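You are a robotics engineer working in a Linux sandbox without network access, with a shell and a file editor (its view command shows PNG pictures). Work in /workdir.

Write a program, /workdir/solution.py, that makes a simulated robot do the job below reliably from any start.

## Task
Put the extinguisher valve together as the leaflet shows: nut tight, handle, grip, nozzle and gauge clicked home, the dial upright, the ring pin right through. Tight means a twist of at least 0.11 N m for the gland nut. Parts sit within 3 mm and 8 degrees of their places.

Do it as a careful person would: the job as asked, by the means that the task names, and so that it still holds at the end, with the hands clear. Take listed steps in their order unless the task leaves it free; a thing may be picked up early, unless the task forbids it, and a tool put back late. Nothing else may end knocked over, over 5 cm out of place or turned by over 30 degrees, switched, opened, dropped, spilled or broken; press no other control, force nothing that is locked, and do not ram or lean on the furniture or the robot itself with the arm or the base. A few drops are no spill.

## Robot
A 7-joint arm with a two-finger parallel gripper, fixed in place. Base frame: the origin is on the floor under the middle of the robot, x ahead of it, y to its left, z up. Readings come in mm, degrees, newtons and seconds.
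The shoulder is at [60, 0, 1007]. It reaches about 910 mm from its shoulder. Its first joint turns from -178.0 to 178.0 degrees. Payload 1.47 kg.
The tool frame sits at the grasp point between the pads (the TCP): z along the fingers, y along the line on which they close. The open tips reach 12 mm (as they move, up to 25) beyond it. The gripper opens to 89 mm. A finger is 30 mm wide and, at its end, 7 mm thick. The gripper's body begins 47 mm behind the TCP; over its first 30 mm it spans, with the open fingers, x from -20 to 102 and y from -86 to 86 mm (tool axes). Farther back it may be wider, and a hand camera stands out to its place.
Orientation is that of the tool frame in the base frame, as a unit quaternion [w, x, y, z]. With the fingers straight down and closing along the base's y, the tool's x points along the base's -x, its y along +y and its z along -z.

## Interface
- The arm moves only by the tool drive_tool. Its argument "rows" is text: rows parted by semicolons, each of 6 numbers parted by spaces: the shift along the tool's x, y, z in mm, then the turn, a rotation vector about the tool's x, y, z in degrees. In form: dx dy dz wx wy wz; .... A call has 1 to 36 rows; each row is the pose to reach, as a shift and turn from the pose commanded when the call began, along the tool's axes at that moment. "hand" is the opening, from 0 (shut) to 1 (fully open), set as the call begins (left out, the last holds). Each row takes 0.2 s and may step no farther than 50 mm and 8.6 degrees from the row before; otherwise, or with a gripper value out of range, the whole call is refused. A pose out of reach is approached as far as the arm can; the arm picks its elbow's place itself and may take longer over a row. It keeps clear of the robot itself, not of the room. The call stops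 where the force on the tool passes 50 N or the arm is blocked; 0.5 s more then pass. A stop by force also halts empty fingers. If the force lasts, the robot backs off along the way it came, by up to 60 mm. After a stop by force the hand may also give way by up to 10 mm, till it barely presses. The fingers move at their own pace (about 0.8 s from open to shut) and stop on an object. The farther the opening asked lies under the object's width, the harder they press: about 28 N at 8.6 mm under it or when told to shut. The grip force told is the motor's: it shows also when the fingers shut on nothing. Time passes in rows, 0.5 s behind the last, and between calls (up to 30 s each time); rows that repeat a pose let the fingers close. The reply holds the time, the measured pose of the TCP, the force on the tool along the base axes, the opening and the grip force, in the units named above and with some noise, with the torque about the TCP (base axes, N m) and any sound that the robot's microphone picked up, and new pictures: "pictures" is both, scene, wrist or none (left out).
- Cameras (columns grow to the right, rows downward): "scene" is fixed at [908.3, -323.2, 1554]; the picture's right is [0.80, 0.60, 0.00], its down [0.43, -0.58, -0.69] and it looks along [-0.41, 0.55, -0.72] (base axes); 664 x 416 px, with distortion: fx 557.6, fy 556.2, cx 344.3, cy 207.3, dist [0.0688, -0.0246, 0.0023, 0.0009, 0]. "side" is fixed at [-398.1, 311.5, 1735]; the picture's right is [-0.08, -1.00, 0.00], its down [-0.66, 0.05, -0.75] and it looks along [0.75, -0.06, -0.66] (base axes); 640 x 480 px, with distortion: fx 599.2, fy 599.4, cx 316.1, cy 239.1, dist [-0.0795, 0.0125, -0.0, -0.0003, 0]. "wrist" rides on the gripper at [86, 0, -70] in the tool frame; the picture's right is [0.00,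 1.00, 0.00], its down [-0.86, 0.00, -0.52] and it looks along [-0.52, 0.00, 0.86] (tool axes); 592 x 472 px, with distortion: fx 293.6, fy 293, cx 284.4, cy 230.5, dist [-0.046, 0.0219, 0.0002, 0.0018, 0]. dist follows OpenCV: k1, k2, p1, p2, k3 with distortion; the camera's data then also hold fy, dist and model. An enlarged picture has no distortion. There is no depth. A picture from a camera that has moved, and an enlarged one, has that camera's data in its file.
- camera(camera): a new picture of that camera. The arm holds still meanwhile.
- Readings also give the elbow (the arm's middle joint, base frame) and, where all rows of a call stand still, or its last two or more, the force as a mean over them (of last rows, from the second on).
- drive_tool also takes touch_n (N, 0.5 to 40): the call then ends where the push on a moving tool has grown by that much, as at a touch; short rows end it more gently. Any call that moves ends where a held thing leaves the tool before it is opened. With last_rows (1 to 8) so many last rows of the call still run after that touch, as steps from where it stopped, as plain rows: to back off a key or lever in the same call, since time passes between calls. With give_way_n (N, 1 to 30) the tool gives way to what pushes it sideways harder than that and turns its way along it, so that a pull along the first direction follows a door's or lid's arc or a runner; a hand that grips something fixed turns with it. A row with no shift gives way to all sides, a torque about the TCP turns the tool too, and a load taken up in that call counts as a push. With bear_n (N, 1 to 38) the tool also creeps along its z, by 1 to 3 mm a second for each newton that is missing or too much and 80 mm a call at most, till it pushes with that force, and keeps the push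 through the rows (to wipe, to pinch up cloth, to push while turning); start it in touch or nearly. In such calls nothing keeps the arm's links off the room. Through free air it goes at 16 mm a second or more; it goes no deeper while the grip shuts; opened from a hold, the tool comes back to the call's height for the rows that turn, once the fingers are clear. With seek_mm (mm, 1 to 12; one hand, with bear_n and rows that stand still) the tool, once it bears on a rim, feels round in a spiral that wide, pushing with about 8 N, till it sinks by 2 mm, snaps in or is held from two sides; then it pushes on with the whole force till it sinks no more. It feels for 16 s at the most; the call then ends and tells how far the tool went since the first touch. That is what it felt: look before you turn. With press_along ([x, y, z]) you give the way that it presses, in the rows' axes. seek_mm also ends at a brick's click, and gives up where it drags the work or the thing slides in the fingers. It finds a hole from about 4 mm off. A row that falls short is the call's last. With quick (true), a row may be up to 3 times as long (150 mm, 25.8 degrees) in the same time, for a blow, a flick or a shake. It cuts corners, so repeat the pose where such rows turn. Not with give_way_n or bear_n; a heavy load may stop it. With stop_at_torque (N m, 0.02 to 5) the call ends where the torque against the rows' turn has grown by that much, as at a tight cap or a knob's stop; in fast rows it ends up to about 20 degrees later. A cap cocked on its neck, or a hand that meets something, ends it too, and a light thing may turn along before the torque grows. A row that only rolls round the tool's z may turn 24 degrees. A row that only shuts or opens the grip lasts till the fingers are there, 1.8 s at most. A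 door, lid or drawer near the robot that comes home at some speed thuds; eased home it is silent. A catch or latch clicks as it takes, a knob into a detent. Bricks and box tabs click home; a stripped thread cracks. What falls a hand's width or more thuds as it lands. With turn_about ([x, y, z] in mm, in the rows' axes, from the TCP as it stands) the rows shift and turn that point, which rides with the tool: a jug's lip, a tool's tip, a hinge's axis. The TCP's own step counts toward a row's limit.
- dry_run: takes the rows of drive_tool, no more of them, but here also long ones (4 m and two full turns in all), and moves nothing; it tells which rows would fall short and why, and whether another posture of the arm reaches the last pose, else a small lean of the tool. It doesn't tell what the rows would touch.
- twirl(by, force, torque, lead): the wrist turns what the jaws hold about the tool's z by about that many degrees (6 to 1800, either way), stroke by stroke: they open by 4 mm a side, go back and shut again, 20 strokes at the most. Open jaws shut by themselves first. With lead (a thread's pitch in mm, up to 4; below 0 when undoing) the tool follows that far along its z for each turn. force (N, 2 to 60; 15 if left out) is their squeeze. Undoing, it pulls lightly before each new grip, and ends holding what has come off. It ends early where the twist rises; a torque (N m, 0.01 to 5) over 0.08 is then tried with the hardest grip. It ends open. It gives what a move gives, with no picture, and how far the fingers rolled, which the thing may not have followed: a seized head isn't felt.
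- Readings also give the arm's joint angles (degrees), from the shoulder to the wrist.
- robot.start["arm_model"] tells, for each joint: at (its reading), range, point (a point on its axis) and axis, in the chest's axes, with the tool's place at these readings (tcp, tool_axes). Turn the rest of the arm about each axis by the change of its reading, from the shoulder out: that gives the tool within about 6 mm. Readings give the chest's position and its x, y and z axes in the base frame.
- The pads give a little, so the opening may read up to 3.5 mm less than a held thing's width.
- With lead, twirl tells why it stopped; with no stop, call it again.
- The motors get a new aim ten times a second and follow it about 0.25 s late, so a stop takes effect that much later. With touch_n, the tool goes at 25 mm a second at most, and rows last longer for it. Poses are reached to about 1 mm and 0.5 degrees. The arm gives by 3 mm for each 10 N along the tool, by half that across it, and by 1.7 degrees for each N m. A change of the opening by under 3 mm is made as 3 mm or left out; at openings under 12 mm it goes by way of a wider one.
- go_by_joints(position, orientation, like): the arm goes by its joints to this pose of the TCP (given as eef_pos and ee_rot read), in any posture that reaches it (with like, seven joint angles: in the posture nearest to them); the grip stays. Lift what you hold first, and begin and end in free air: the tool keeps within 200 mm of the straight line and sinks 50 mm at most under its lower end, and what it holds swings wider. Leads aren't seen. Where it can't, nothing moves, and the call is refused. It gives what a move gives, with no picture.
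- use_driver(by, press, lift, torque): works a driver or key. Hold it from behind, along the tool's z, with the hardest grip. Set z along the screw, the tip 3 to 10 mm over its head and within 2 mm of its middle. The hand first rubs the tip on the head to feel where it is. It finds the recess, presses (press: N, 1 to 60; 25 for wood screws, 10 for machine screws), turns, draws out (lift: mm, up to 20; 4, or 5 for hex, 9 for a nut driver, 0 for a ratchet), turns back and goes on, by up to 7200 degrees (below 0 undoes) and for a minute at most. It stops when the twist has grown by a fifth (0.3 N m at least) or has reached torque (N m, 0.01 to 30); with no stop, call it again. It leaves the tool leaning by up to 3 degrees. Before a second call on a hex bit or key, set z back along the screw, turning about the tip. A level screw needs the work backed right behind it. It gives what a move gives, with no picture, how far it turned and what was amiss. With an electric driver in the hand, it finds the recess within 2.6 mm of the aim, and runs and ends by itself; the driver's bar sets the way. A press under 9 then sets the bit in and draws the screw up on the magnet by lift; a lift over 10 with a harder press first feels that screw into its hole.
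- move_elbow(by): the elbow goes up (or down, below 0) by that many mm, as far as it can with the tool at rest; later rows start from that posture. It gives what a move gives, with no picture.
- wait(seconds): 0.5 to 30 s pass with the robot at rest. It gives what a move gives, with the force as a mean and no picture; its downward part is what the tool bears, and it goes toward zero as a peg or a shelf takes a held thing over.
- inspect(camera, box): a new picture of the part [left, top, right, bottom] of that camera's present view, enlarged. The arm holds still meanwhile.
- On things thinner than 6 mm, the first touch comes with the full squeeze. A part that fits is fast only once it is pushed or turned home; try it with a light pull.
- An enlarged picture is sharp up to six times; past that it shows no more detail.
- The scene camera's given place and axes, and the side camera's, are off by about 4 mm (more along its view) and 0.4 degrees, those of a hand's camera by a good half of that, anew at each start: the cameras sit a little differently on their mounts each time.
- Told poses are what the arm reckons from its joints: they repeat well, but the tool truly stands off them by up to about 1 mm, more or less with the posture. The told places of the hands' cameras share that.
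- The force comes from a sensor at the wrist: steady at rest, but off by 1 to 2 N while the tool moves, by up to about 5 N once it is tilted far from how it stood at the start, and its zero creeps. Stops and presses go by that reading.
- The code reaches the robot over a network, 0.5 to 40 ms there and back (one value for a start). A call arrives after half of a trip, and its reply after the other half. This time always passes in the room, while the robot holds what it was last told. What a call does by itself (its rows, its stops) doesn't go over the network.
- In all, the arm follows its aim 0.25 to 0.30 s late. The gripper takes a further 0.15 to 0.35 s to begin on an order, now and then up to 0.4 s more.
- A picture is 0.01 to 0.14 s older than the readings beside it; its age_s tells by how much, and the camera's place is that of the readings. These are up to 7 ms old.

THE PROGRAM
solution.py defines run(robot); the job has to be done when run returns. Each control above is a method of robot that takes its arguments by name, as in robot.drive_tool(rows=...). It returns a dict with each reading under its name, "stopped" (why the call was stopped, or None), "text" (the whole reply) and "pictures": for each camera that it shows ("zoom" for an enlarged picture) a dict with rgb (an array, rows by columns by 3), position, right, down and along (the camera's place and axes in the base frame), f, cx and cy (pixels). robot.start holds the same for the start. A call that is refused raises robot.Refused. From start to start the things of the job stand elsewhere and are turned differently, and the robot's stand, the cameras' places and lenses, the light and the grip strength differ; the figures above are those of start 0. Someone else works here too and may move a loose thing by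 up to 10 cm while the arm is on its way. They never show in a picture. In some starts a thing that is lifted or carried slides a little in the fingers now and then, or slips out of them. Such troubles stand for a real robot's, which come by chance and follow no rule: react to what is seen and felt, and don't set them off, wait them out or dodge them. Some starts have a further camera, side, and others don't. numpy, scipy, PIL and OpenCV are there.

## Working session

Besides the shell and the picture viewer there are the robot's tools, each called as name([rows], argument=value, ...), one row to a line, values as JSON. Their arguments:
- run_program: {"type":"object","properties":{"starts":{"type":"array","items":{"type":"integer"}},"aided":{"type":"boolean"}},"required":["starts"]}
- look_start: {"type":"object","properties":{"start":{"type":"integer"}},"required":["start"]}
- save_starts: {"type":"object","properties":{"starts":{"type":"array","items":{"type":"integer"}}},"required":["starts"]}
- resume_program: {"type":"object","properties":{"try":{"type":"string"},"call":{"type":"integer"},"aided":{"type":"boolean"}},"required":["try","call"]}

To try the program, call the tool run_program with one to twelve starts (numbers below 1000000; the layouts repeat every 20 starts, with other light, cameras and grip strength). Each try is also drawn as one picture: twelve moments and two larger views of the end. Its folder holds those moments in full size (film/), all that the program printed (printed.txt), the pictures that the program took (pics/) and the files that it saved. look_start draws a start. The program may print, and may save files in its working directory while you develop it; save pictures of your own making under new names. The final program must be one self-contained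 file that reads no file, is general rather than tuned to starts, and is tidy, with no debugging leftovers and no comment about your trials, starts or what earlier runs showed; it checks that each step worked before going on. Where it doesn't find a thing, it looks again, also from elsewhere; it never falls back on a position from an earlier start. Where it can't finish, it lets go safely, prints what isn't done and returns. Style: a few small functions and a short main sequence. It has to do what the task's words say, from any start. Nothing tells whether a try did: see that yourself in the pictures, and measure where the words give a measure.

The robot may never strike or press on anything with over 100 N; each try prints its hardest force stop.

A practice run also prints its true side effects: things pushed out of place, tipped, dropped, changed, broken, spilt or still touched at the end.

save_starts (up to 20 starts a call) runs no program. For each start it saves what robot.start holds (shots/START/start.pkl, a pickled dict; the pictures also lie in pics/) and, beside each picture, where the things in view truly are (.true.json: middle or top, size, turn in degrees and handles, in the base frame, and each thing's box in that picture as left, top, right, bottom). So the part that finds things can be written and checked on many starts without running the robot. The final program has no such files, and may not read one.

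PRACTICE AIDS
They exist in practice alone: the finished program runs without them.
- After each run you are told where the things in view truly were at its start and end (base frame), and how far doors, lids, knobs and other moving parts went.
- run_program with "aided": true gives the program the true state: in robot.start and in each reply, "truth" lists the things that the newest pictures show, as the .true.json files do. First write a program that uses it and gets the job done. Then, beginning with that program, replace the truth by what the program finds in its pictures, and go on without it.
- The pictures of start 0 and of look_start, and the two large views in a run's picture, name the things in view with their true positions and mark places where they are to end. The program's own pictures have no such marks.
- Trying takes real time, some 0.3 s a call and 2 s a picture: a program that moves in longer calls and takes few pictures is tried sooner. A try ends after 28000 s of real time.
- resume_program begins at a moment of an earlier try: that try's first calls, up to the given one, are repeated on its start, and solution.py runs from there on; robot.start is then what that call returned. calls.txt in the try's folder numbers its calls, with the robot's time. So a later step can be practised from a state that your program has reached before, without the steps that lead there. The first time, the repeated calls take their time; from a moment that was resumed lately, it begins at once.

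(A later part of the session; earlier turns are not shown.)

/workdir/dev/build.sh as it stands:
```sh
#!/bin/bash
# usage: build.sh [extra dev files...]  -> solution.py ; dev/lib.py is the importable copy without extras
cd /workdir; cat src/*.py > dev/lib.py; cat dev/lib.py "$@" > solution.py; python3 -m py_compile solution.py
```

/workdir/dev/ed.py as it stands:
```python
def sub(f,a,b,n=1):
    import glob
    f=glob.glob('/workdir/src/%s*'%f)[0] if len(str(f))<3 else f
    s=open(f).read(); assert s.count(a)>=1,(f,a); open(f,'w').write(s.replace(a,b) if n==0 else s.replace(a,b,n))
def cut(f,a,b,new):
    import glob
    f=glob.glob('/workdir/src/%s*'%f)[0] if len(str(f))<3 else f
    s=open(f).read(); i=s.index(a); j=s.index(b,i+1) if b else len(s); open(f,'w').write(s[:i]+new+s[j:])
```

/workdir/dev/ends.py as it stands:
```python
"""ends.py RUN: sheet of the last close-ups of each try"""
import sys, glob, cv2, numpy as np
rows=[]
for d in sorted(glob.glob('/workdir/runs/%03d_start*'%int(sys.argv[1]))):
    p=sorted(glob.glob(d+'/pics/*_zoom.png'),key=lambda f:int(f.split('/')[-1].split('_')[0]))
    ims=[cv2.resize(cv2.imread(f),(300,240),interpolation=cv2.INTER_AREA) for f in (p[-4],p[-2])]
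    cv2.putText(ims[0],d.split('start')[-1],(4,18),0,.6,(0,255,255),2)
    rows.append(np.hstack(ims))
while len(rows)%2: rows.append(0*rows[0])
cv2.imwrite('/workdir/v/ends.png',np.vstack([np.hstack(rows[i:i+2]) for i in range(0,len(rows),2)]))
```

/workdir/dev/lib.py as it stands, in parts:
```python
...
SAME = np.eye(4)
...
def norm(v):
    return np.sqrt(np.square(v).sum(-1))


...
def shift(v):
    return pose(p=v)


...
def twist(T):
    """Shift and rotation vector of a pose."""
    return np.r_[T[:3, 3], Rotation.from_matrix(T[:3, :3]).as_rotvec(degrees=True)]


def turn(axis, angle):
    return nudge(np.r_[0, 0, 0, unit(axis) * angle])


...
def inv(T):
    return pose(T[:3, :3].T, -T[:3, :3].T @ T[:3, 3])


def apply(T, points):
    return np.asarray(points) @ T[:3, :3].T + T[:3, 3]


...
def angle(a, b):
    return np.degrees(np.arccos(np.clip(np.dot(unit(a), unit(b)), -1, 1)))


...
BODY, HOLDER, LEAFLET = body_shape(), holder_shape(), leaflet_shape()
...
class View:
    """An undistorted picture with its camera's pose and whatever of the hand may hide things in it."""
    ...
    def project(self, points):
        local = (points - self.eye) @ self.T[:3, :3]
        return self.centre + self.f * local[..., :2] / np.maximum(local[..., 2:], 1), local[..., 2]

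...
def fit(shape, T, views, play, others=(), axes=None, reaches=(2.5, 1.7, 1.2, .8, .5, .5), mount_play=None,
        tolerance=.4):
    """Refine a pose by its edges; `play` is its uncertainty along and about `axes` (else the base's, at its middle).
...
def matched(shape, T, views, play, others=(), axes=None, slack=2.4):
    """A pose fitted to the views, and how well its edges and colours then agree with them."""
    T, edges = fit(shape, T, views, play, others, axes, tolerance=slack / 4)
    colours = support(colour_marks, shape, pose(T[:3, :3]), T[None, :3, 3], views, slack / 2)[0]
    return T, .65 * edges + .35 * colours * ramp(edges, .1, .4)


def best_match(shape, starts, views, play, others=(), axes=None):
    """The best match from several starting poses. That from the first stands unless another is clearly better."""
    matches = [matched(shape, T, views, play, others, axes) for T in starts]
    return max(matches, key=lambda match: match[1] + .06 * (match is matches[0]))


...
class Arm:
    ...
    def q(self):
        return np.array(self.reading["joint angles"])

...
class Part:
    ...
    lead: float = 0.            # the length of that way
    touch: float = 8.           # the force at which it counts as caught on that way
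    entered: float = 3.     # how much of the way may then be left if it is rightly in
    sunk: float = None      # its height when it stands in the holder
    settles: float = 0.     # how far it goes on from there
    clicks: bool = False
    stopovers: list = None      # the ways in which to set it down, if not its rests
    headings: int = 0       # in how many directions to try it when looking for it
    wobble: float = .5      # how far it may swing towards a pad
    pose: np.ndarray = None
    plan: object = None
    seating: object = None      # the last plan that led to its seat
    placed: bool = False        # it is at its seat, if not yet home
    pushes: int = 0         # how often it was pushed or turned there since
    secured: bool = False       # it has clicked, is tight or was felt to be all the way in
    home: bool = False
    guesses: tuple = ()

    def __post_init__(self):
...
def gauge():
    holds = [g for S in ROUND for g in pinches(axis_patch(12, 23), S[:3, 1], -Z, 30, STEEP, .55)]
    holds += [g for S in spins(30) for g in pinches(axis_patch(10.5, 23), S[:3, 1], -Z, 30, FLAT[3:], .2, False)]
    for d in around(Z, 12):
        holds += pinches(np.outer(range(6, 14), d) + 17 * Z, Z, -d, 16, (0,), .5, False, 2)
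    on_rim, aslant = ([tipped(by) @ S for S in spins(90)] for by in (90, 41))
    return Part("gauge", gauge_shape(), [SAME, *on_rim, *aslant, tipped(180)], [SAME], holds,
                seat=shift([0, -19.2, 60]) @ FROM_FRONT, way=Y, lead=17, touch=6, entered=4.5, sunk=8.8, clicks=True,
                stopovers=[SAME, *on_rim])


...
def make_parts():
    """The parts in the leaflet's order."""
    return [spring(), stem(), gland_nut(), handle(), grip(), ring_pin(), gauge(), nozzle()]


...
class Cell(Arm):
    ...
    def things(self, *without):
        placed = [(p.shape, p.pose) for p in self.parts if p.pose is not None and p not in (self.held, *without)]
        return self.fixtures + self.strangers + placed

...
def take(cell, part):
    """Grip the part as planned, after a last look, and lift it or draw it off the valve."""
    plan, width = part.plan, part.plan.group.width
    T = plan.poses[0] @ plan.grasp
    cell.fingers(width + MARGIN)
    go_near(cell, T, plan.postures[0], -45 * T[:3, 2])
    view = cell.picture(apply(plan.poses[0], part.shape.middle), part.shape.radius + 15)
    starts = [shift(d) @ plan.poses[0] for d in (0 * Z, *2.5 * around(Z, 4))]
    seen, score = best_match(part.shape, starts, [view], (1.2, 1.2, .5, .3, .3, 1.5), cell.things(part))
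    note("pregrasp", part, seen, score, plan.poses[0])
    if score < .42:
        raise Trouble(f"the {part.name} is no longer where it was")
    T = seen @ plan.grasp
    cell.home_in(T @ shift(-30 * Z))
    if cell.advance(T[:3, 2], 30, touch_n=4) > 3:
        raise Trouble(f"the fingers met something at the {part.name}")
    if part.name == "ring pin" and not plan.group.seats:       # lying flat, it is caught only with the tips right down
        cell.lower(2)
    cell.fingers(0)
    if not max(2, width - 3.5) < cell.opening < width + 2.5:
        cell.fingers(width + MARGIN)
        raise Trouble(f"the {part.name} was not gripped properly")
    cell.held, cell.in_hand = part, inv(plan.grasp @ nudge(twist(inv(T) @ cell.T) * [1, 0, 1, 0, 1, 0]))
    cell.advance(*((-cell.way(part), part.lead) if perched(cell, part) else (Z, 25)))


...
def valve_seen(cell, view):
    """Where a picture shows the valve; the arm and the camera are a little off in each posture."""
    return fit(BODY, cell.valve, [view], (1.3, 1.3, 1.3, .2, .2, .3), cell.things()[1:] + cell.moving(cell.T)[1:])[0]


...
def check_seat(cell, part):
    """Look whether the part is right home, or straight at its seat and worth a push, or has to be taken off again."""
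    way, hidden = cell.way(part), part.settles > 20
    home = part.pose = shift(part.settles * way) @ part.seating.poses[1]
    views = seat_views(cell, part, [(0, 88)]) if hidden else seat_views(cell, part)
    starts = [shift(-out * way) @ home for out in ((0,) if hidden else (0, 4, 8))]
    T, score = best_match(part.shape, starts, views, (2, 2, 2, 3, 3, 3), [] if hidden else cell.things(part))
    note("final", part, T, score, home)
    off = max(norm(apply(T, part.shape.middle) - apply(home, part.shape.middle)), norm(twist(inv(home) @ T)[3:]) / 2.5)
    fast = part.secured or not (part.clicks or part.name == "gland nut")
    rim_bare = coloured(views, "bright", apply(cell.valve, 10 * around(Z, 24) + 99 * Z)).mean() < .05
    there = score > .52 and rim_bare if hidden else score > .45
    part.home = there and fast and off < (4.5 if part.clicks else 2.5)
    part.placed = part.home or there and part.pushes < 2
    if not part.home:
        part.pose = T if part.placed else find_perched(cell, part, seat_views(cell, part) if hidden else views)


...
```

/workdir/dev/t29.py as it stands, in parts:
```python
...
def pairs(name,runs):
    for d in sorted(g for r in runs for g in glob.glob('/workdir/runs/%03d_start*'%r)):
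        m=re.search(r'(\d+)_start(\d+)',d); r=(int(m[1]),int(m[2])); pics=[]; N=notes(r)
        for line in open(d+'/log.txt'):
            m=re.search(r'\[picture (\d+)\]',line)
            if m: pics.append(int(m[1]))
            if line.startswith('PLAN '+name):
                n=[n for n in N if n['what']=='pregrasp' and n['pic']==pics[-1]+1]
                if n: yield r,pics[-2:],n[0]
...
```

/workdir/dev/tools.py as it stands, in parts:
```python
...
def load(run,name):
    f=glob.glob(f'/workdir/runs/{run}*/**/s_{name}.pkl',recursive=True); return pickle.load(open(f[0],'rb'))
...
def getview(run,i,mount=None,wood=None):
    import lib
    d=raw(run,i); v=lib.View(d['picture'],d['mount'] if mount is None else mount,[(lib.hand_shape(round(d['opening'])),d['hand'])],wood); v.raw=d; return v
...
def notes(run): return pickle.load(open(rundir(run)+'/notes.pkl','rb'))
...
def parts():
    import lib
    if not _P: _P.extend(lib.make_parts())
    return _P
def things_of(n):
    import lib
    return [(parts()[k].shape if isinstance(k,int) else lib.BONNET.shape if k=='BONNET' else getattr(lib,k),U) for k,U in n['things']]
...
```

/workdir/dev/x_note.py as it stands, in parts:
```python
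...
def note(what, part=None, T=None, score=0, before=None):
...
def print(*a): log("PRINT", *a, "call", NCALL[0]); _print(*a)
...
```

View /workdir/v/ends.png

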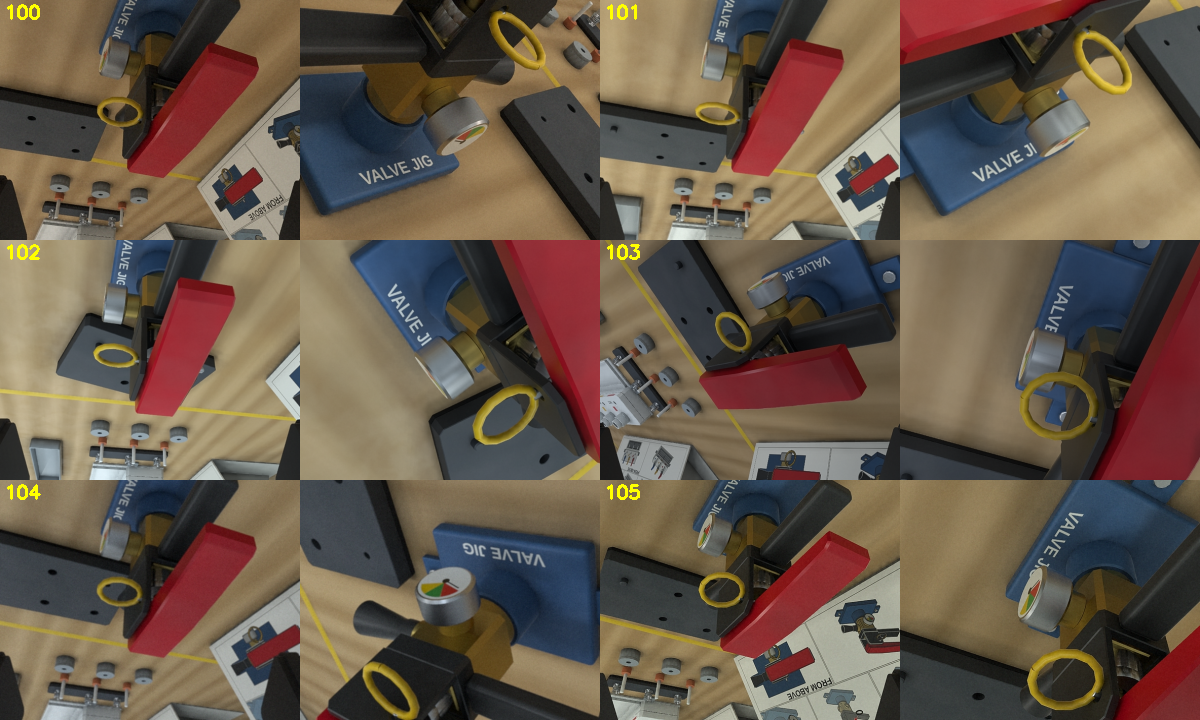

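```bash
cd /workdir && cat > dev/t34.py <<'EOF'
"""t34.py: roll of the seated dial, measured loosely on the logged seat checks"""
from tools import *
import lib, re, types
from lib import *
G=parts()[6]; ims=[]
for d in sorted(glob.glob('/workdir/runs/03[168]_start*')):
    run=tuple(map(int,re.findall(r'(\d+)_start(\d+)',d)[0]))
    ns=[n for n in notes(run) if n['what']=='final' and n['part']==6 and n['score']>.6]
    n=ns[-1]; V=n['valve']; th=things_of(n)
    cell=types.SimpleNamespace(valve=V,things=lambda *p:th,moving=lambda T:[0],T=SAME)
    views=[getview(run,k,None,n['wood']) for m in ns for k in (m['pic']-1,m['pic'])]
    for v in views: v.T=V@inv(valve_seen(cell,v))@v.T
    T=n['T']; ang=[int(angle(v.eye-apply(T,25*Z),T[:3,2])) for v in views]
    v=views[int(np.argmin(ang))]
    T1=fit(G.shape,T,[v],(2,2,1,1,1,.1),th,T)[0]
    out=[]
    for r in (-8,0,8):
        U,s=matched(G.shape,T1@turn(Z,r),[v],(.5,.5,.5,.5,.5,30),th,T1); out.append('%.1f(%.2f)'%(twist(inv(n['before'])@U)[5],s))
    print(run,'view angles',ang,out)
    R=n['before']; g=np.stack(np.meshgrid(np.linspace(-17,17,200),np.linspace(17,-17,200)),-1).reshape(-1,2)
    uv=v.project(apply(T1,25*Z)+g@R[:3,:2].T)[0].reshape(200,200,2).astype(np.float32)
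    im=cv2.remap(v.rgb,uv,None,cv2.INTER_CUBIC); im[:,100]=(0,0,255); ims.append(im)
while len(ims)%5: ims.append(0*ims[0])
cv2.imwrite('/workdir/v/a.png',np.vstack([np.hstack(ims[i:i+5]) for i in range(0,len(ims),5)])[...,::-1])
EOF
dev/py dev/t34.py
```

```text
(31, 10) view angles [52, 52, 67, 52, 52, 52] ['-0.0(0.88)', '0.7(0.90)', '1.0(0.89)']
(31, 11) view angles [47, 57, 48, 56] ['-2.2(0.90)', '-1.8(0.90)', '-1.6(0.90)']
(31, 4) view angles [77, 47, 77, 46] ['1.6(0.88)', '2.0(0.88)', '2.4(0.88)']
(31, 6) view angles [51, 52, 66, 52, 90, 52] ['-4.8(0.90)', '-4.4(0.90)', '-4.1(0.90)']
(31, 8) view angles [71, 42, 87, 42] ['-0.6(0.86)', '-0.1(0.86)', '0.2(0.85)']
(31, 9) view angles [57, 46, 76, 46] ['-0.7(0.88)', '-0.4(0.88)', '0.0(0.89)']
(36, 41) view angles [81, 44, 83, 44] ['-1.3(0.87)', '-0.9(0.87)', '-0.4(0.88)']
(36, 47) view angles [51, 52, 51, 52, 51, 52] ['-0.6(0.90)', '-0.2(0.87)', '0.0(0.87)']
(36, 52) view angles [54, 49, 94, 49] ['3.9(0.90)', '4.2(0.89)', '4.5(0.89)']
(36, 53) view angles [57, 46, 80, 47] ['0.5(0.89)', '0.7(0.89)', '1.2(0.88)']
(36, 54) view angles [51, 53, 50, 53] ['2.4(0.92)', '2.7(0.92)', '3.1(0.93)']
(36, 58) view angles [73, 40, 90, 39] ['-1.8(0.87)', '-1.3(0.87)', '-1.1(0.87)']
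(38, 64) view angles [77, 47, 97, 46] ['3.3(0.88)', '3.6(0.88)', '3.8(0.87)']
```

View /workdir/v/a.png

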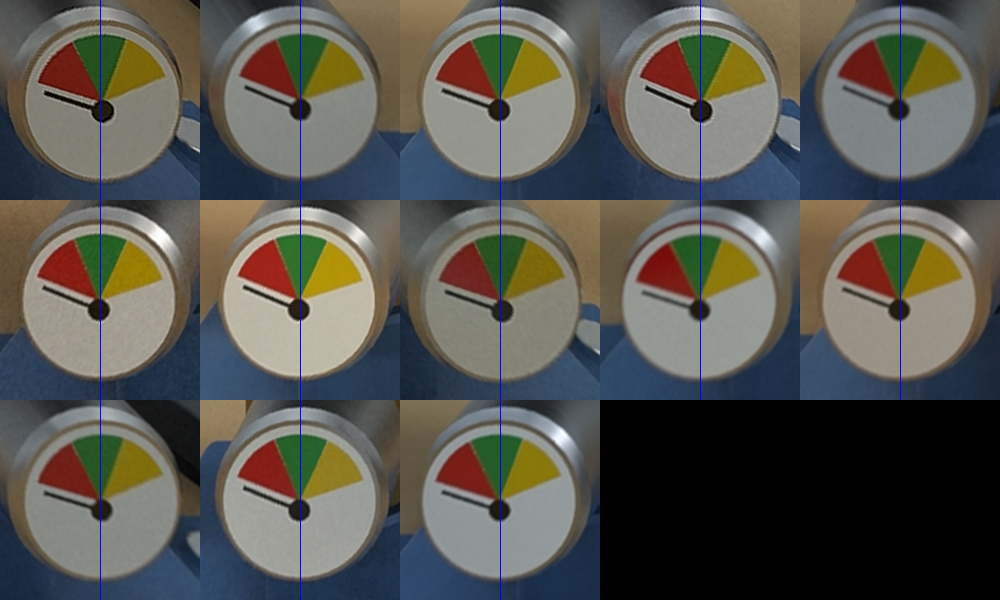

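```bash
cd /workdir && cat > dev/t35.py <<'EOF'
"""t35.py: dial heading as estimated before the grip, against the truth"""
from tools import *
import lib, re, types
from lib import *
G=parts()[6]
def hd(T): return np.degrees(np.arctan2(T[1,0],T[0,0]))
def w(a): return (a+180)%360-180
for d in sorted(glob.glob('/workdir/runs/03[168]_start*')):
    run=tuple(map(int,re.findall(r'(\d+)_start(\d+)',d)[0]))
    n=[n for n in notes(run) if n['what']=='pregrasp' and n['part']==6][-1]; th=things_of(n); y=n['truth']['yaw']
    h=[m for m in notes(run) if m['what']=='inhand' and m['part']==6][-1]
    views=[getview(run,k,None,n['wood']) for k in (n['pic']-2,n['pic']-1)]
    out=[]; T=n['before']
    for i in range(2):
        T=matched(G.shape,T,views,(3,3,.6,0,0,8),th)[0]; out.append(w(hd(T)-y))
    T=matched(G.shape,n['before'],views,(3,3,.6,0,0,40),th)[0]; out.append(w(hd(T)-y))
    T=matched(G.shape,n['before'],[getview(run,n['pic'],None,n['wood'])],(1.2,1.2,.5,.3,.3,20),th)[0]; out.append(w(hd(T)-y))
    print(run,'examine %.1f pregrasp %.1f'%(w(hd(n['before'])-y),w(hd(n['T'])-y)),'refits',np.round(out,1),'inhand turn',twist(inv(h['before'])@h['T'])[3:].round(1))
EOF
dev/py dev/t35.py
```

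```text
(31, 10) examine 1.3 pregrasp 1.2 refits [0.7 0.7 0.7 0.7] inhand turn [-0.   0.1 -0. ]
(31, 11) examine 1.4 pregrasp 1.4 refits [0.9 0.8 0.8 1. ] inhand turn [-0.  -0.1 -0. ]
(31, 4) examine -1.8 pregrasp -1.8 refits [-0.2  0.1  0.2 -0.9] inhand turn [-0.1 -0.3  0. ]
(31, 6) examine -0.5 pregrasp -0.5 refits [-0.5 -0.5 -0.6 -0.8] inhand turn [-0.  -0.2  0. ]
(31, 8) examine 1.0 pregrasp 0.9 refits [0.7 0.7 0.7 0.5] inhand turn [-0.  0.  0.]
(31, 9) examine 0.7 pregrasp 0.6 refits [0.1 0.  0.  0.4] inhand turn [-0.  0.  0.]
(36, 41) examine 0.2 pregrasp 0.1 refits [ 0.1  0.   0.1 -0.3] inhand turn [ 0.  -0.1 -0. ]
(36, 47) examine 0.4 pregrasp 0.4 refits [0.7 0.7 0.8 0.4] inhand turn [ 0.  -0.2 -0. ]
(36, 52) examine -2.9 pregrasp -2.9 refits [-0.6 -0.1  0.1 -0.3] inhand turn [ 0.1 -0.   0. ]
(36, 53) examine -0.3 pregrasp -0.4 refits [-0.  -0.  -0.  -0.5] inhand turn [ 0. -0. -0.]
(36, 54) examine -4.2 pregrasp -4.1 refits [-1.1 -0.5 -0.3 -0.7] inhand turn [ 0.1 -0.1 -0. ]
(36, 58) examine 0.8 pregrasp 0.7 refits [-0.1 -0.3 -0.3 -0.4] inhand turn [ 0.1 -0.1 -0. ]
(38, 64) examine -2.1 pregrasp -2.0 refits [-0.5 -0.1  0.1  1.2] inhand turn [-0.1 -0.2  0. ]
```

```bash
cd /workdir && dev/py - <<'EOF'
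from ed import *
sub(5,"""    wobble: float = .5      # how far it may swing towards a pad
""","""    wobble: float = .5      # how far it may swing towards a pad
    spin: float = 3.        # how freely a fit may turn it about its axis
""")
sub(5,"""                stopovers=[SAME, *on_rim])""","""                spin=30, stopovers=[SAME, *on_rim])""")
sub(9,"(1.2, 1.2, .5, .3, .3, 1.5), cell.things(part))","(1.2, 1.2, .5, .3, .3, part.spin / 2), cell.things(part))")
sub(9,"""    T, score = best_match(part.shape, starts, views, (2, 2, 2, 3, 3, 3), [] if hidden else cell.things(part))
    note("final", part, T, score, home)
    off = max(norm(apply(T, part.shape.middle) - apply(home, part.shape.middle)), norm(twist(inv(home) @ T)[3:]) / 2.5)
""","""    axes, others = home @ shift(part.shape.middle), [] if hidden else cell.things(part)
    T, score = best_match(part.shape, starts, views, (2, 2, 2, 3, 3, part.spin), others, axes)
    note("final", part, T, score, home)
    off, askew = norm(twist(inv(axes) @ T @ shift(part.shape.middle)).reshape(2, 3))
""")
sub(9,"part.home = there and fast and off < (4.5 if part.clicks else 2.5)","part.home = there and fast and off < (4.5 if part.clicks else 2.5) and askew < 7.5")
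EOF
bash dev/build.sh dev/x_log.py dev/x_note.py; cat > dev/t36.py <<'EOF'
"""t36.py: the seat check's fit again on the logged pictures"""
from tools import *
import lib, re, types, collections
from lib import *
P=make_parts(); res=collections.defaultdict(list)
for d in sorted(glob.glob('/workdir/runs/03[168]_start*')):
    run=tuple(map(int,re.findall(r'(\d+)_start(\d+)',d)[0]))
    for n in notes(run):
        if n['what']!='final' or not n['part'] or n['score']<.5: continue
        part=P[n['part']]; V=n['valve']; th=things_of(n); home=n['before']; way=V[:3,:3]@part.way
        cell=types.SimpleNamespace(valve=V,things=lambda *p:th,moving=lambda T:[0],T=SAME)
        views=[getview(run,k,None,n['wood']) for k in (n['pic']-1,n['pic'])]
        for v in views: v.T=V@inv(valve_seen(cell,v))@v.T
        axes=home@shift(part.shape.middle)
        T,s=best_match(part.shape,[shift(-o*way)@home for o in (0,4,8)],views,(2,2,2,3,3,part.spin),th,axes)
        off,askew=norm(twist(inv(axes)@T@shift(part.shape.middle)).reshape(2,3))
        res[part.name].append((off,askew,s-n['score']))
        if part.name=='gauge': print(run[1],'%.1f'%twist(inv(home)@T)[5],end='; ')
print()
for k,v in res.items():
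    v=np.array(v); print(k,len(v),'off',np.sort(v[:,0])[-4:].round(1),'askew',np.sort(v[:,1])[-4:].round(1),'dscore',v[:,2].min().round(2))
EOF
dev/py dev/t36.py
```

```text
10 2.0; 10 2.5; 10 2.1; 11 -1.5; 11 -1.3; 4 1.6; 4 1.5; 6 -2.9; 6 -1.9; 6 -2.3; 8 -0.7; 8 -0.2; 9 -1.0; 9 -0.9; 41 -1.3; 41 -0.8; 47 1.3; 47 0.9; 47 0.9; 52 3.6; 52 4.0; 53 0.6; 53 0.4; 54 4.0; 54 4.2; 58 -1.2; 58 -1.5; 64 3.3; 64 3.6; 
stem 13 off [0.8 0.9 0.9 0.9] askew [0.3 0.3 0.4 0.4] dscore -0.0
gland nut 26 off [4.6 4.6 4.6 4.7] askew [0.2 0.3 0.3 0.4] dscore -0.01
handle 25 off [0.5 0.6 0.7 0.7] askew [0.9 1.  1.4 1.5] dscore -0.01
grip 26 off [0.9 0.9 0.9 1. ] askew [1.  1.  1.4 1.4] dscore -0.01
ring pin 26 off [0.9 0.9 0.9 0.9] askew [2.6 2.9 2.9 3.9] dscore -0.02
gauge 29 off [0.6 1.1 1.1 1.5] askew [3.6 4.  4.1 4.2] dscore -0.02
nozzle 15 off [0.9 1.2 3.9 4.3] askew [2.2 2.7 3.1 4.1] dscore -0.0
```

```bash
cd /workdir && cat > dev/pics.py <<'EOF'
"""pics.py RUN START FIRST COUNT: sheet of a try's close-ups by their order"""
import sys, glob, cv2, numpy as np
run,start,first,count=map(int,sys.argv[1:5])
p=sorted(glob.glob('/workdir/runs/%03d_start%d/pics/*_zoom.png'%(run,start)),key=lambda f:int(f.split('/')[-1].split('_')[0]))
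ims=[]
for k,f in list(enumerate(p))[first:first+count]:
    im=cv2.resize(cv2.imread(f),(250,200),interpolation=cv2.INTER_AREA); cv2.putText(im,'%d/%s'%(k,f.split('/')[-1][:3]),(4,16),0,.5,(0,255,255),1); ims.append(im)
while len(ims)%5: ims.append(0*ims[0])
cv2.imwrite(sys.argv[5] if len(sys.argv)>5 else '/workdir/v/a.png',np.vstack([np.hstack(ims[i:i+5]) for i in range(0,len(ims),5)]))
EOF
python3 dev/pics.py 40 102 22 5 v/a.png; python3 dev/pics.py 40 100 22 10 v/b.png; python3 -c "
import cv2,numpy as np
cv2.imwrite('v/a.png',np.vstack([cv2.imread('v/a.png'),cv2.imread('v/b.png')]))"
```

```text
(no output)
```

View /workdir/v/a.png

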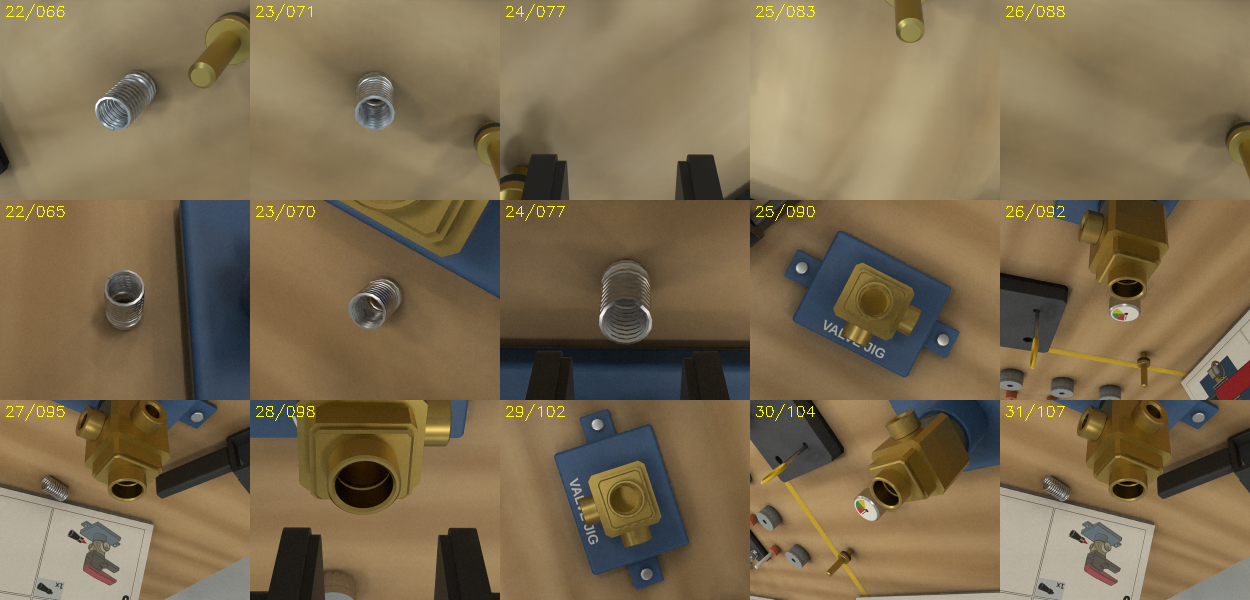

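```bash
cd /workdir && python3 dev/final.py && timeout 300 dev/py dev/mock.py 13 2>&1 | tail -2; cp solution.py /tmp/final_v2.py; awk 'length>120' solution.py | wc -l
```

```text
unused: ['run']
1783 lines; ['note']
13 11111111 313 calls 51s
0
```

run_program(starts=[106,107,108,109,110,111,112])

```text
start 106: the program ran to its end; ended at 915 s after 463 calls; force stops 0; side effects: none; picture: runs/041_start106/film.png
truly, at the start (base frame, mm): valve spring middle [334.0, 139.0, 762.0], turned 5.0 degrees; valve stem middle [658.0, 201.0, 772.0], turned -153.0 degrees; ring pin middle [552.0, 148.0, 791.0], turned -40.0 degrees; gland nut middle [432.0, 124.0, 758.0], turned -151.0 degrees; carrying handle middle [430.0, 399.0, 769.0], turned 168.0 degrees; squeeze grip middle [344.0, 223.0, 758.0], turned -21.0 degrees; pressure gauge middle [563.0, 243.0, 762.0], turned 158.0 degrees; nozzle middle [623.0, 24.0, 759.0], turned 164.0 degrees; valve parts holder middle [535.0, 80.0, 762.0], turned -40.0 degrees
truly, at the end (base frame, mm): valve spring middle [440.0, 249.0, 826.0], turned 2.0 degrees; valve stem middle [440.0, 250.0, 851.0], turned -137.0 degrees; ring pin middle [423.0, 250.0, 870.0], turned -46.0 degrees; gland nut middle [440.0, 249.0, 848.0], turned -112.0 degrees; carrying handle middle [417.0, 272.0, 855.0], turned -45.0 degrees; squeeze grip middle [418.0, 270.0, 882.0], turned -45.0 degrees; pressure gauge middle [417.0, 226.0, 811.0], turned -45.0 degrees; nozzle middle [474.0, 215.0, 811.0], turned 45.0 degrees; valve parts holder middle [536.0, 81.0, 763.0], turned -41.0 degrees
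the gland nut is no longer where it was; trying again

start 107: the program ran to its end; ended at 1012 s after 503 calls; force stops 0; side effects: none; picture: runs/041_start107/film.png
truly, at the start (base frame, mm): valve spring middle [684.0, 73.0, 762.0], turned -56.0 degrees; valve stem middle [567.0, -89.0, 772.0], turned 57.0 degrees; ring pin middle [543.0, 144.0, 791.0], turned -54.0 degrees; gland nut middle [392.0, 144.0, 758.0], turned -129.0 degrees; carrying handle middle [370.0, 377.0, 769.0], turned 95.0 degrees; squeeze grip middle [252.0, 306.0, 758.0], turned 2.0 degrees; pressure gauge middle [630.0, 219.0, 762.0], turned 129.0 degrees; nozzle middle [550.0, 22.0, 759.0], turned -57.0 degrees; valve parts holder middle [510.0, 83.0, 762.0], turned -54.0 degrees; tap bonnet middle [680.0, -20.0, 759.0], turned 135.0 degrees; tap bonnet middle [730.0, 30.0, 759.0], turned 135.0 degrees; tap plunger middle [733.0, -59.0, 773.0], turned 135.0 degrees
truly, at the end (base frame, mm): valve spring middle [440.0, 249.0, 826.0], turned -12.0 degrees; valve stem middle [439.0, 249.0, 851.0], turned 103.0 degrees; ring pin middle [423.0, 250.0, 870.0], turned 133.0 degrees; gland nut middle [440.0, 249.0, 848.0], turned -113.0 degrees; carrying handle middle [417.0, 272.0, 855.0], turned -46.0 degrees; squeeze grip middle [419.0, 270.0, 882.0], turned -45.0 degrees; pressure gauge middle [417.0, 226.0, 811.0], turned -45.0 degrees; nozzle middle [474.0, 215.0, 811.0], turned -135.0 degrees; valve parts holder middle [510.0, 83.0, 763.0], turned -54.0 degrees; tap bonnet middle [680.0, -20.0, 759.0], turned 135.0 degrees; tap bonnet middle [730.0, 30.0, 759.0], turned 135.0 degrees; tap plunger middle [733.0, -59.0, 773.0], turned 135.0 degrees
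the ring pin has slid too far in the fingers; trying again

start 108: the program ran to its end; ended at 799 s after 394 calls; force stops 0; side effects: none; picture: runs/041_start108/film.png
truly, at the start (base frame, mm): valve spring middle [619.0, 224.0, 762.0], turned -170.0 degrees; valve stem middle [590.0, 54.0, 772.0], turned -176.0 degrees; ring pin middle [677.0, 57.0, 791.0], turned -45.0 degrees; gland nut middle [464.0, 63.0, 758.0], turned 144.0 degrees; carrying handle middle [447.0, 270.0, 769.0], turned -16.0 degrees; squeeze grip middle [359.0, 163.0, 758.0], turned -154.0 degrees; pressure gauge middle [739.0, 101.0, 762.0], turned -62.0 degrees; nozzle middle [722.0, -64.0, 759.0], turned -167.0 degrees; leaflet middle [736.0, 331.0, 883.0], turned -46.0 degrees
truly, at the end (base frame, mm): valve spring middle [546.0, 143.0, 826.0], turned 110.0 degrees; valve stem middle [546.0, 142.0, 851.0], turned 108.0 degrees; ring pin middle [530.0, 143.0, 870.0], turned -44.0 degrees; gland nut middle [546.0, 143.0, 848.0], turned 176.0 degrees; carrying handle middle [523.0, 166.0, 855.0], turned -45.0 degrees; squeeze grip middle [525.0, 164.0, 882.0], turned -45.0 degrees; pressure gauge middle [523.0, 120.0, 811.0], turned -45.0 degrees; nozzle middle [580.0, 108.0, 811.0], turned 44.0 degrees; leaflet middle [736.0, 331.0, 883.0], turned -46.0 degrees

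start 109: the program ran to its end; ended at 1065 s after 566 calls; force stops 0; side effects: none; picture: runs/041_start109/film.png
truly, at the start (base frame, mm): valve spring middle [491.0, 258.0, 762.0], turned 177.0 degrees; valve stem middle [662.0, 299.0, 772.0], turned 115.0 degrees; ring pin middle [715.0, 176.0, 791.0], turned -46.0 degrees; gland nut middle [527.0, 182.0, 758.0], turned 163.0 degrees; carrying handle middle [498.0, 417.0, 769.0], turned 122.0 degrees; squeeze grip middle [424.0, 297.0, 758.0], turned -167.0 degrees; pressure gauge middle [847.0, 81.0, 762.0], turned -23.0 degrees; nozzle middle [759.0, 56.0, 759.0], turned 94.0 degrees
truly, at the end (base frame, mm): valve spring middle [581.0, 249.0, 826.0], turned 31.0 degrees; valve stem middle [582.0, 249.0, 851.0], turned 116.0 degrees; ring pin middle [565.0, 250.0, 870.0], turned 135.0 degrees; gland nut middle [581.0, 249.0, 848.0], turned -45.0 degrees; carrying handle middle [558.0, 272.0, 855.0], turned -45.0 degrees; squeeze grip middle [560.0, 270.0, 882.0], turned -45.0 degrees; pressure gauge middle [559.0, 226.0, 811.0], turned -45.0 degrees; nozzle middle [615.0, 214.0, 811.0], turned -130.0 degrees
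the gland nut was not gripped properly; trying again
the handle slipped out of the fingers; trying again
the fingers met something at the nozzle; trying again

start 110: the program ran to its end; ended at 1022 s after 522 calls; force stops 0; side effects: none; picture: runs/041_start110/film.png
truly, at the start (base frame, mm): valve spring middle [356.0, 322.0, 762.0], turned 168.0 degrees; valve stem middle [494.0, 344.0, 772.0], turned -56.0 degrees; ring pin middle [565.0, 192.0, 791.0], turned -40.0 degrees; gland nut middle [374.0, 166.0, 758.0], turned -42.0 degrees; carrying handle middle [385.0, 408.0, 769.0], turned 147.0 degrees; squeeze grip middle [286.0, 263.0, 758.0], turned -169.0 degrees; pressure gauge middle [744.0, 139.0, 762.0], turned 136.0 degrees; nozzle middle [619.0, 55.0, 759.0], turned 159.0 degrees
truly, at the end (base frame, mm): valve spring middle [441.0, 250.0, 826.0], turned 91.0 degrees; valve stem middle [440.0, 249.0, 851.0], turned -70.0 degrees; ring pin middle [423.0, 250.0, 870.0], turned 134.0 degrees; gland nut middle [440.0, 249.0, 848.0], turned -12.0 degrees; carrying handle middle [417.0, 272.0, 855.0], turned -45.0 degrees; squeeze grip middle [419.0, 270.0, 882.0], turned -45.0 degrees; pressure gauge middle [417.0, 226.0, 811.0], turned -45.0 degrees; nozzle middle [474.0, 214.0, 811.0], turned 47.0 degrees
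the ring pin has slid too far in the fingers; trying again

start 111: the program ran to its end; ended at 817 s after 412 calls; force stops 0; side effects: none; picture: runs/041_start111/film.png
truly, at the start (base frame, mm): valve spring middle [520.0, 323.0, 762.0], turned -112.0 degrees; valve stem middle [434.0, 205.0, 772.0], turned -11.0 degrees; ring pin middle [536.0, 198.0, 791.0], turned -45.0 degrees; gland nut middle [302.0, 182.0, 758.0], turned -157.0 degrees; carrying handle middle [317.0, 426.0, 769.0], turned 70.0 degrees; squeeze grip middle [247.0, 303.0, 758.0], turned 132.0 degrees; pressure gauge middle [585.0, 231.0, 762.0], turned -47.0 degrees; nozzle middle [549.0, 47.0, 759.0], turned -92.0 degrees
truly, at the end (base frame, mm): valve spring middle [405.0, 284.0, 826.0], turned -75.0 degrees; valve stem middle [404.0, 284.0, 851.0], turned -142.0 degrees; ring pin middle [388.0, 285.0, 870.0], turned -46.0 degrees; gland nut middle [404.0, 284.0, 848.0], turned -122.0 degrees; carrying handle middle [381.0, 307.0, 855.0], turned -45.0 degrees; squeeze grip middle [383.0, 306.0, 882.0], turned -45.0 degrees; pressure gauge middle [382.0, 262.0, 811.0], turned -45.0 degrees; nozzle middle [438.0, 249.0, 810.0], turned 38.0 degrees

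start 112: the program ran to its end; ended at 1145 s after 612 calls; force stops 0; side effects: none; picture: runs/041_start112/film.png
truly, at the start (base frame, mm): valve spring middle [471.0, 189.0, 757.0], turned -45.0 degrees; valve stem middle [470.0, 165.0, 772.0], turned -97.0 degrees; ring pin middle [635.0, 185.0, 791.0], turned -47.0 degrees; gland nut middle [441.0, 98.0, 758.0], turned 35.0 degrees; carrying handle middle [418.0, 376.0, 769.0], turned 149.0 degrees; squeeze grip middle [365.0, 203.0, 758.0], turned -52.0 degrees; pressure gauge middle [770.0, 144.0, 762.0], turned 68.0 degrees; nozzle middle [624.0, 37.0, 759.0], turned -83.0 degrees; valve parts holder middle [612.0, 120.0, 762.0], turned -47.0 degrees
truly, at the end (base frame, mm): valve spring middle [510.0, 249.0, 826.0], turned -93.0 degrees; valve stem middle [510.0, 250.0, 851.0], turned 23.0 degrees; ring pin middle [494.0, 250.0, 870.0], turned 136.0 degrees; gland nut middle [511.0, 249.0, 848.0], turned 65.0 degrees; carrying handle middle [488.0, 272.0, 855.0], turned -45.0 degrees; squeeze grip middle [489.0, 270.0, 882.0], turned -45.0 degrees; pressure gauge middle [488.0, 226.0, 811.0], turned -45.0 degrees; nozzle middle [545.0, 215.0, 811.0], turned -134.0 degrees; valve parts holder middle [612.0, 120.0, 762.0], turned -47.0 degrees
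the spring slipped out of the fingers; trying again
the ring pin slipped out of the fingers; trying again
```

```bash
cd /workdir && cat > dev/ends.py <<'EOF'
"""ends.py RUN: measure and draw the dial in the last close-ups of un-aided tries"""
from tools import *
from lib import *
import json
P=make_parts(); G=P[6]; ims=[]
for d in sorted(glob.glob('/workdir/runs/%03d_start*'%int(sys.argv[1]))):
    s=int(d.split('start')[-1]); L=s%20
    I=pickle.load(open(glob.glob('/workdir/runs/01[56]_start%d/s_all.pkl'%L)[0],'rb'))
    V=I['valve'] if isinstance(I,dict) else I[1]
    p=sorted(glob.glob(d+'/pics/*_zoom.png'),key=lambda f:int(f.split('/')[-1].split('_')[0]))
    views=[]
    for f in p[-2:]:
        j=json.load(open(f[:-3]+'json')); j['rgb']=cv2.imread(f)[...,::-1].copy(); j.pop('dist',None); views.append(View(j))
    T=V@G.seat; th=[(BODY,V)]+[(q.shape,V@shift(q.settles*q.way)@q.seat) for q in P if q is not G]
    ang=[angle(v.eye-apply(T,25*Z),T[:3,2]) for v in views]; v=views[int(np.argmin(ang))]
    U=fit(BODY,V,[v],(4,4,4,.4,.4,.5),th[1:]+[(G.shape,T)],reaches=(5,4,3,2.5,1.7,1.2,.8,.5))[0]; v.T=V@inv(U)@v.T
    T1=fit(G.shape,T,[v],(2,2,1,1,1,.1),th,T)[0]
    r=[matched(G.shape,T1@turn(Z,r),[v],(.5,.5,.5,.5,.5,30),th,T1) for r in (-8,0,8)]
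    U,sc=max(r,key=lambda f:f[1]); print(s,'view %d roll %.1f (%.2f)'%(min(ang),twist(inv(T)@U)[5],sc),end='; ')
    g=np.stack(np.meshgrid(np.linspace(-17,17,160),np.linspace(17,-17,160)),-1).reshape(-1,2)
    uv=v.project(apply(T1,25*Z)+g@T[:3,:2].T)[0].reshape(160,160,2).astype(np.float32)
    im=cv2.remap(v.rgb,uv,None,cv2.INTER_CUBIC); im[:,80]=(0,0,255); cv2.putText(im,str(s),(4,150),0,.5,(255,255,0),1); ims.append(im)
cv2.imwrite('/workdir/v/ends.png',np.hstack(ims)[...,::-1])
EOF
dev/py dev/ends.py 40; echo; dev/py dev/ends.py 41
```

```text
100 view 47 roll -0.4 (0.85); 101 view 44 roll 1.4 (0.89); 102 view 41 roll 2.1 (0.87); 103 view 46 roll 14.6 (0.89); 104 view 47 roll 4.6 (0.89); 105 view 53 roll 5.9 (0.93); 
106 view 51 roll -1.5 (0.85); 107 view 52 roll 1.0 (0.93); 108 view 41 roll -1.6 (0.90); 109 view 47 roll 0.8 (0.85); 110 view 52 roll -0.1 (0.86); 111 view 56 roll -0.4 (0.94); 112 view 48 roll 0.9 (0.93); 
```

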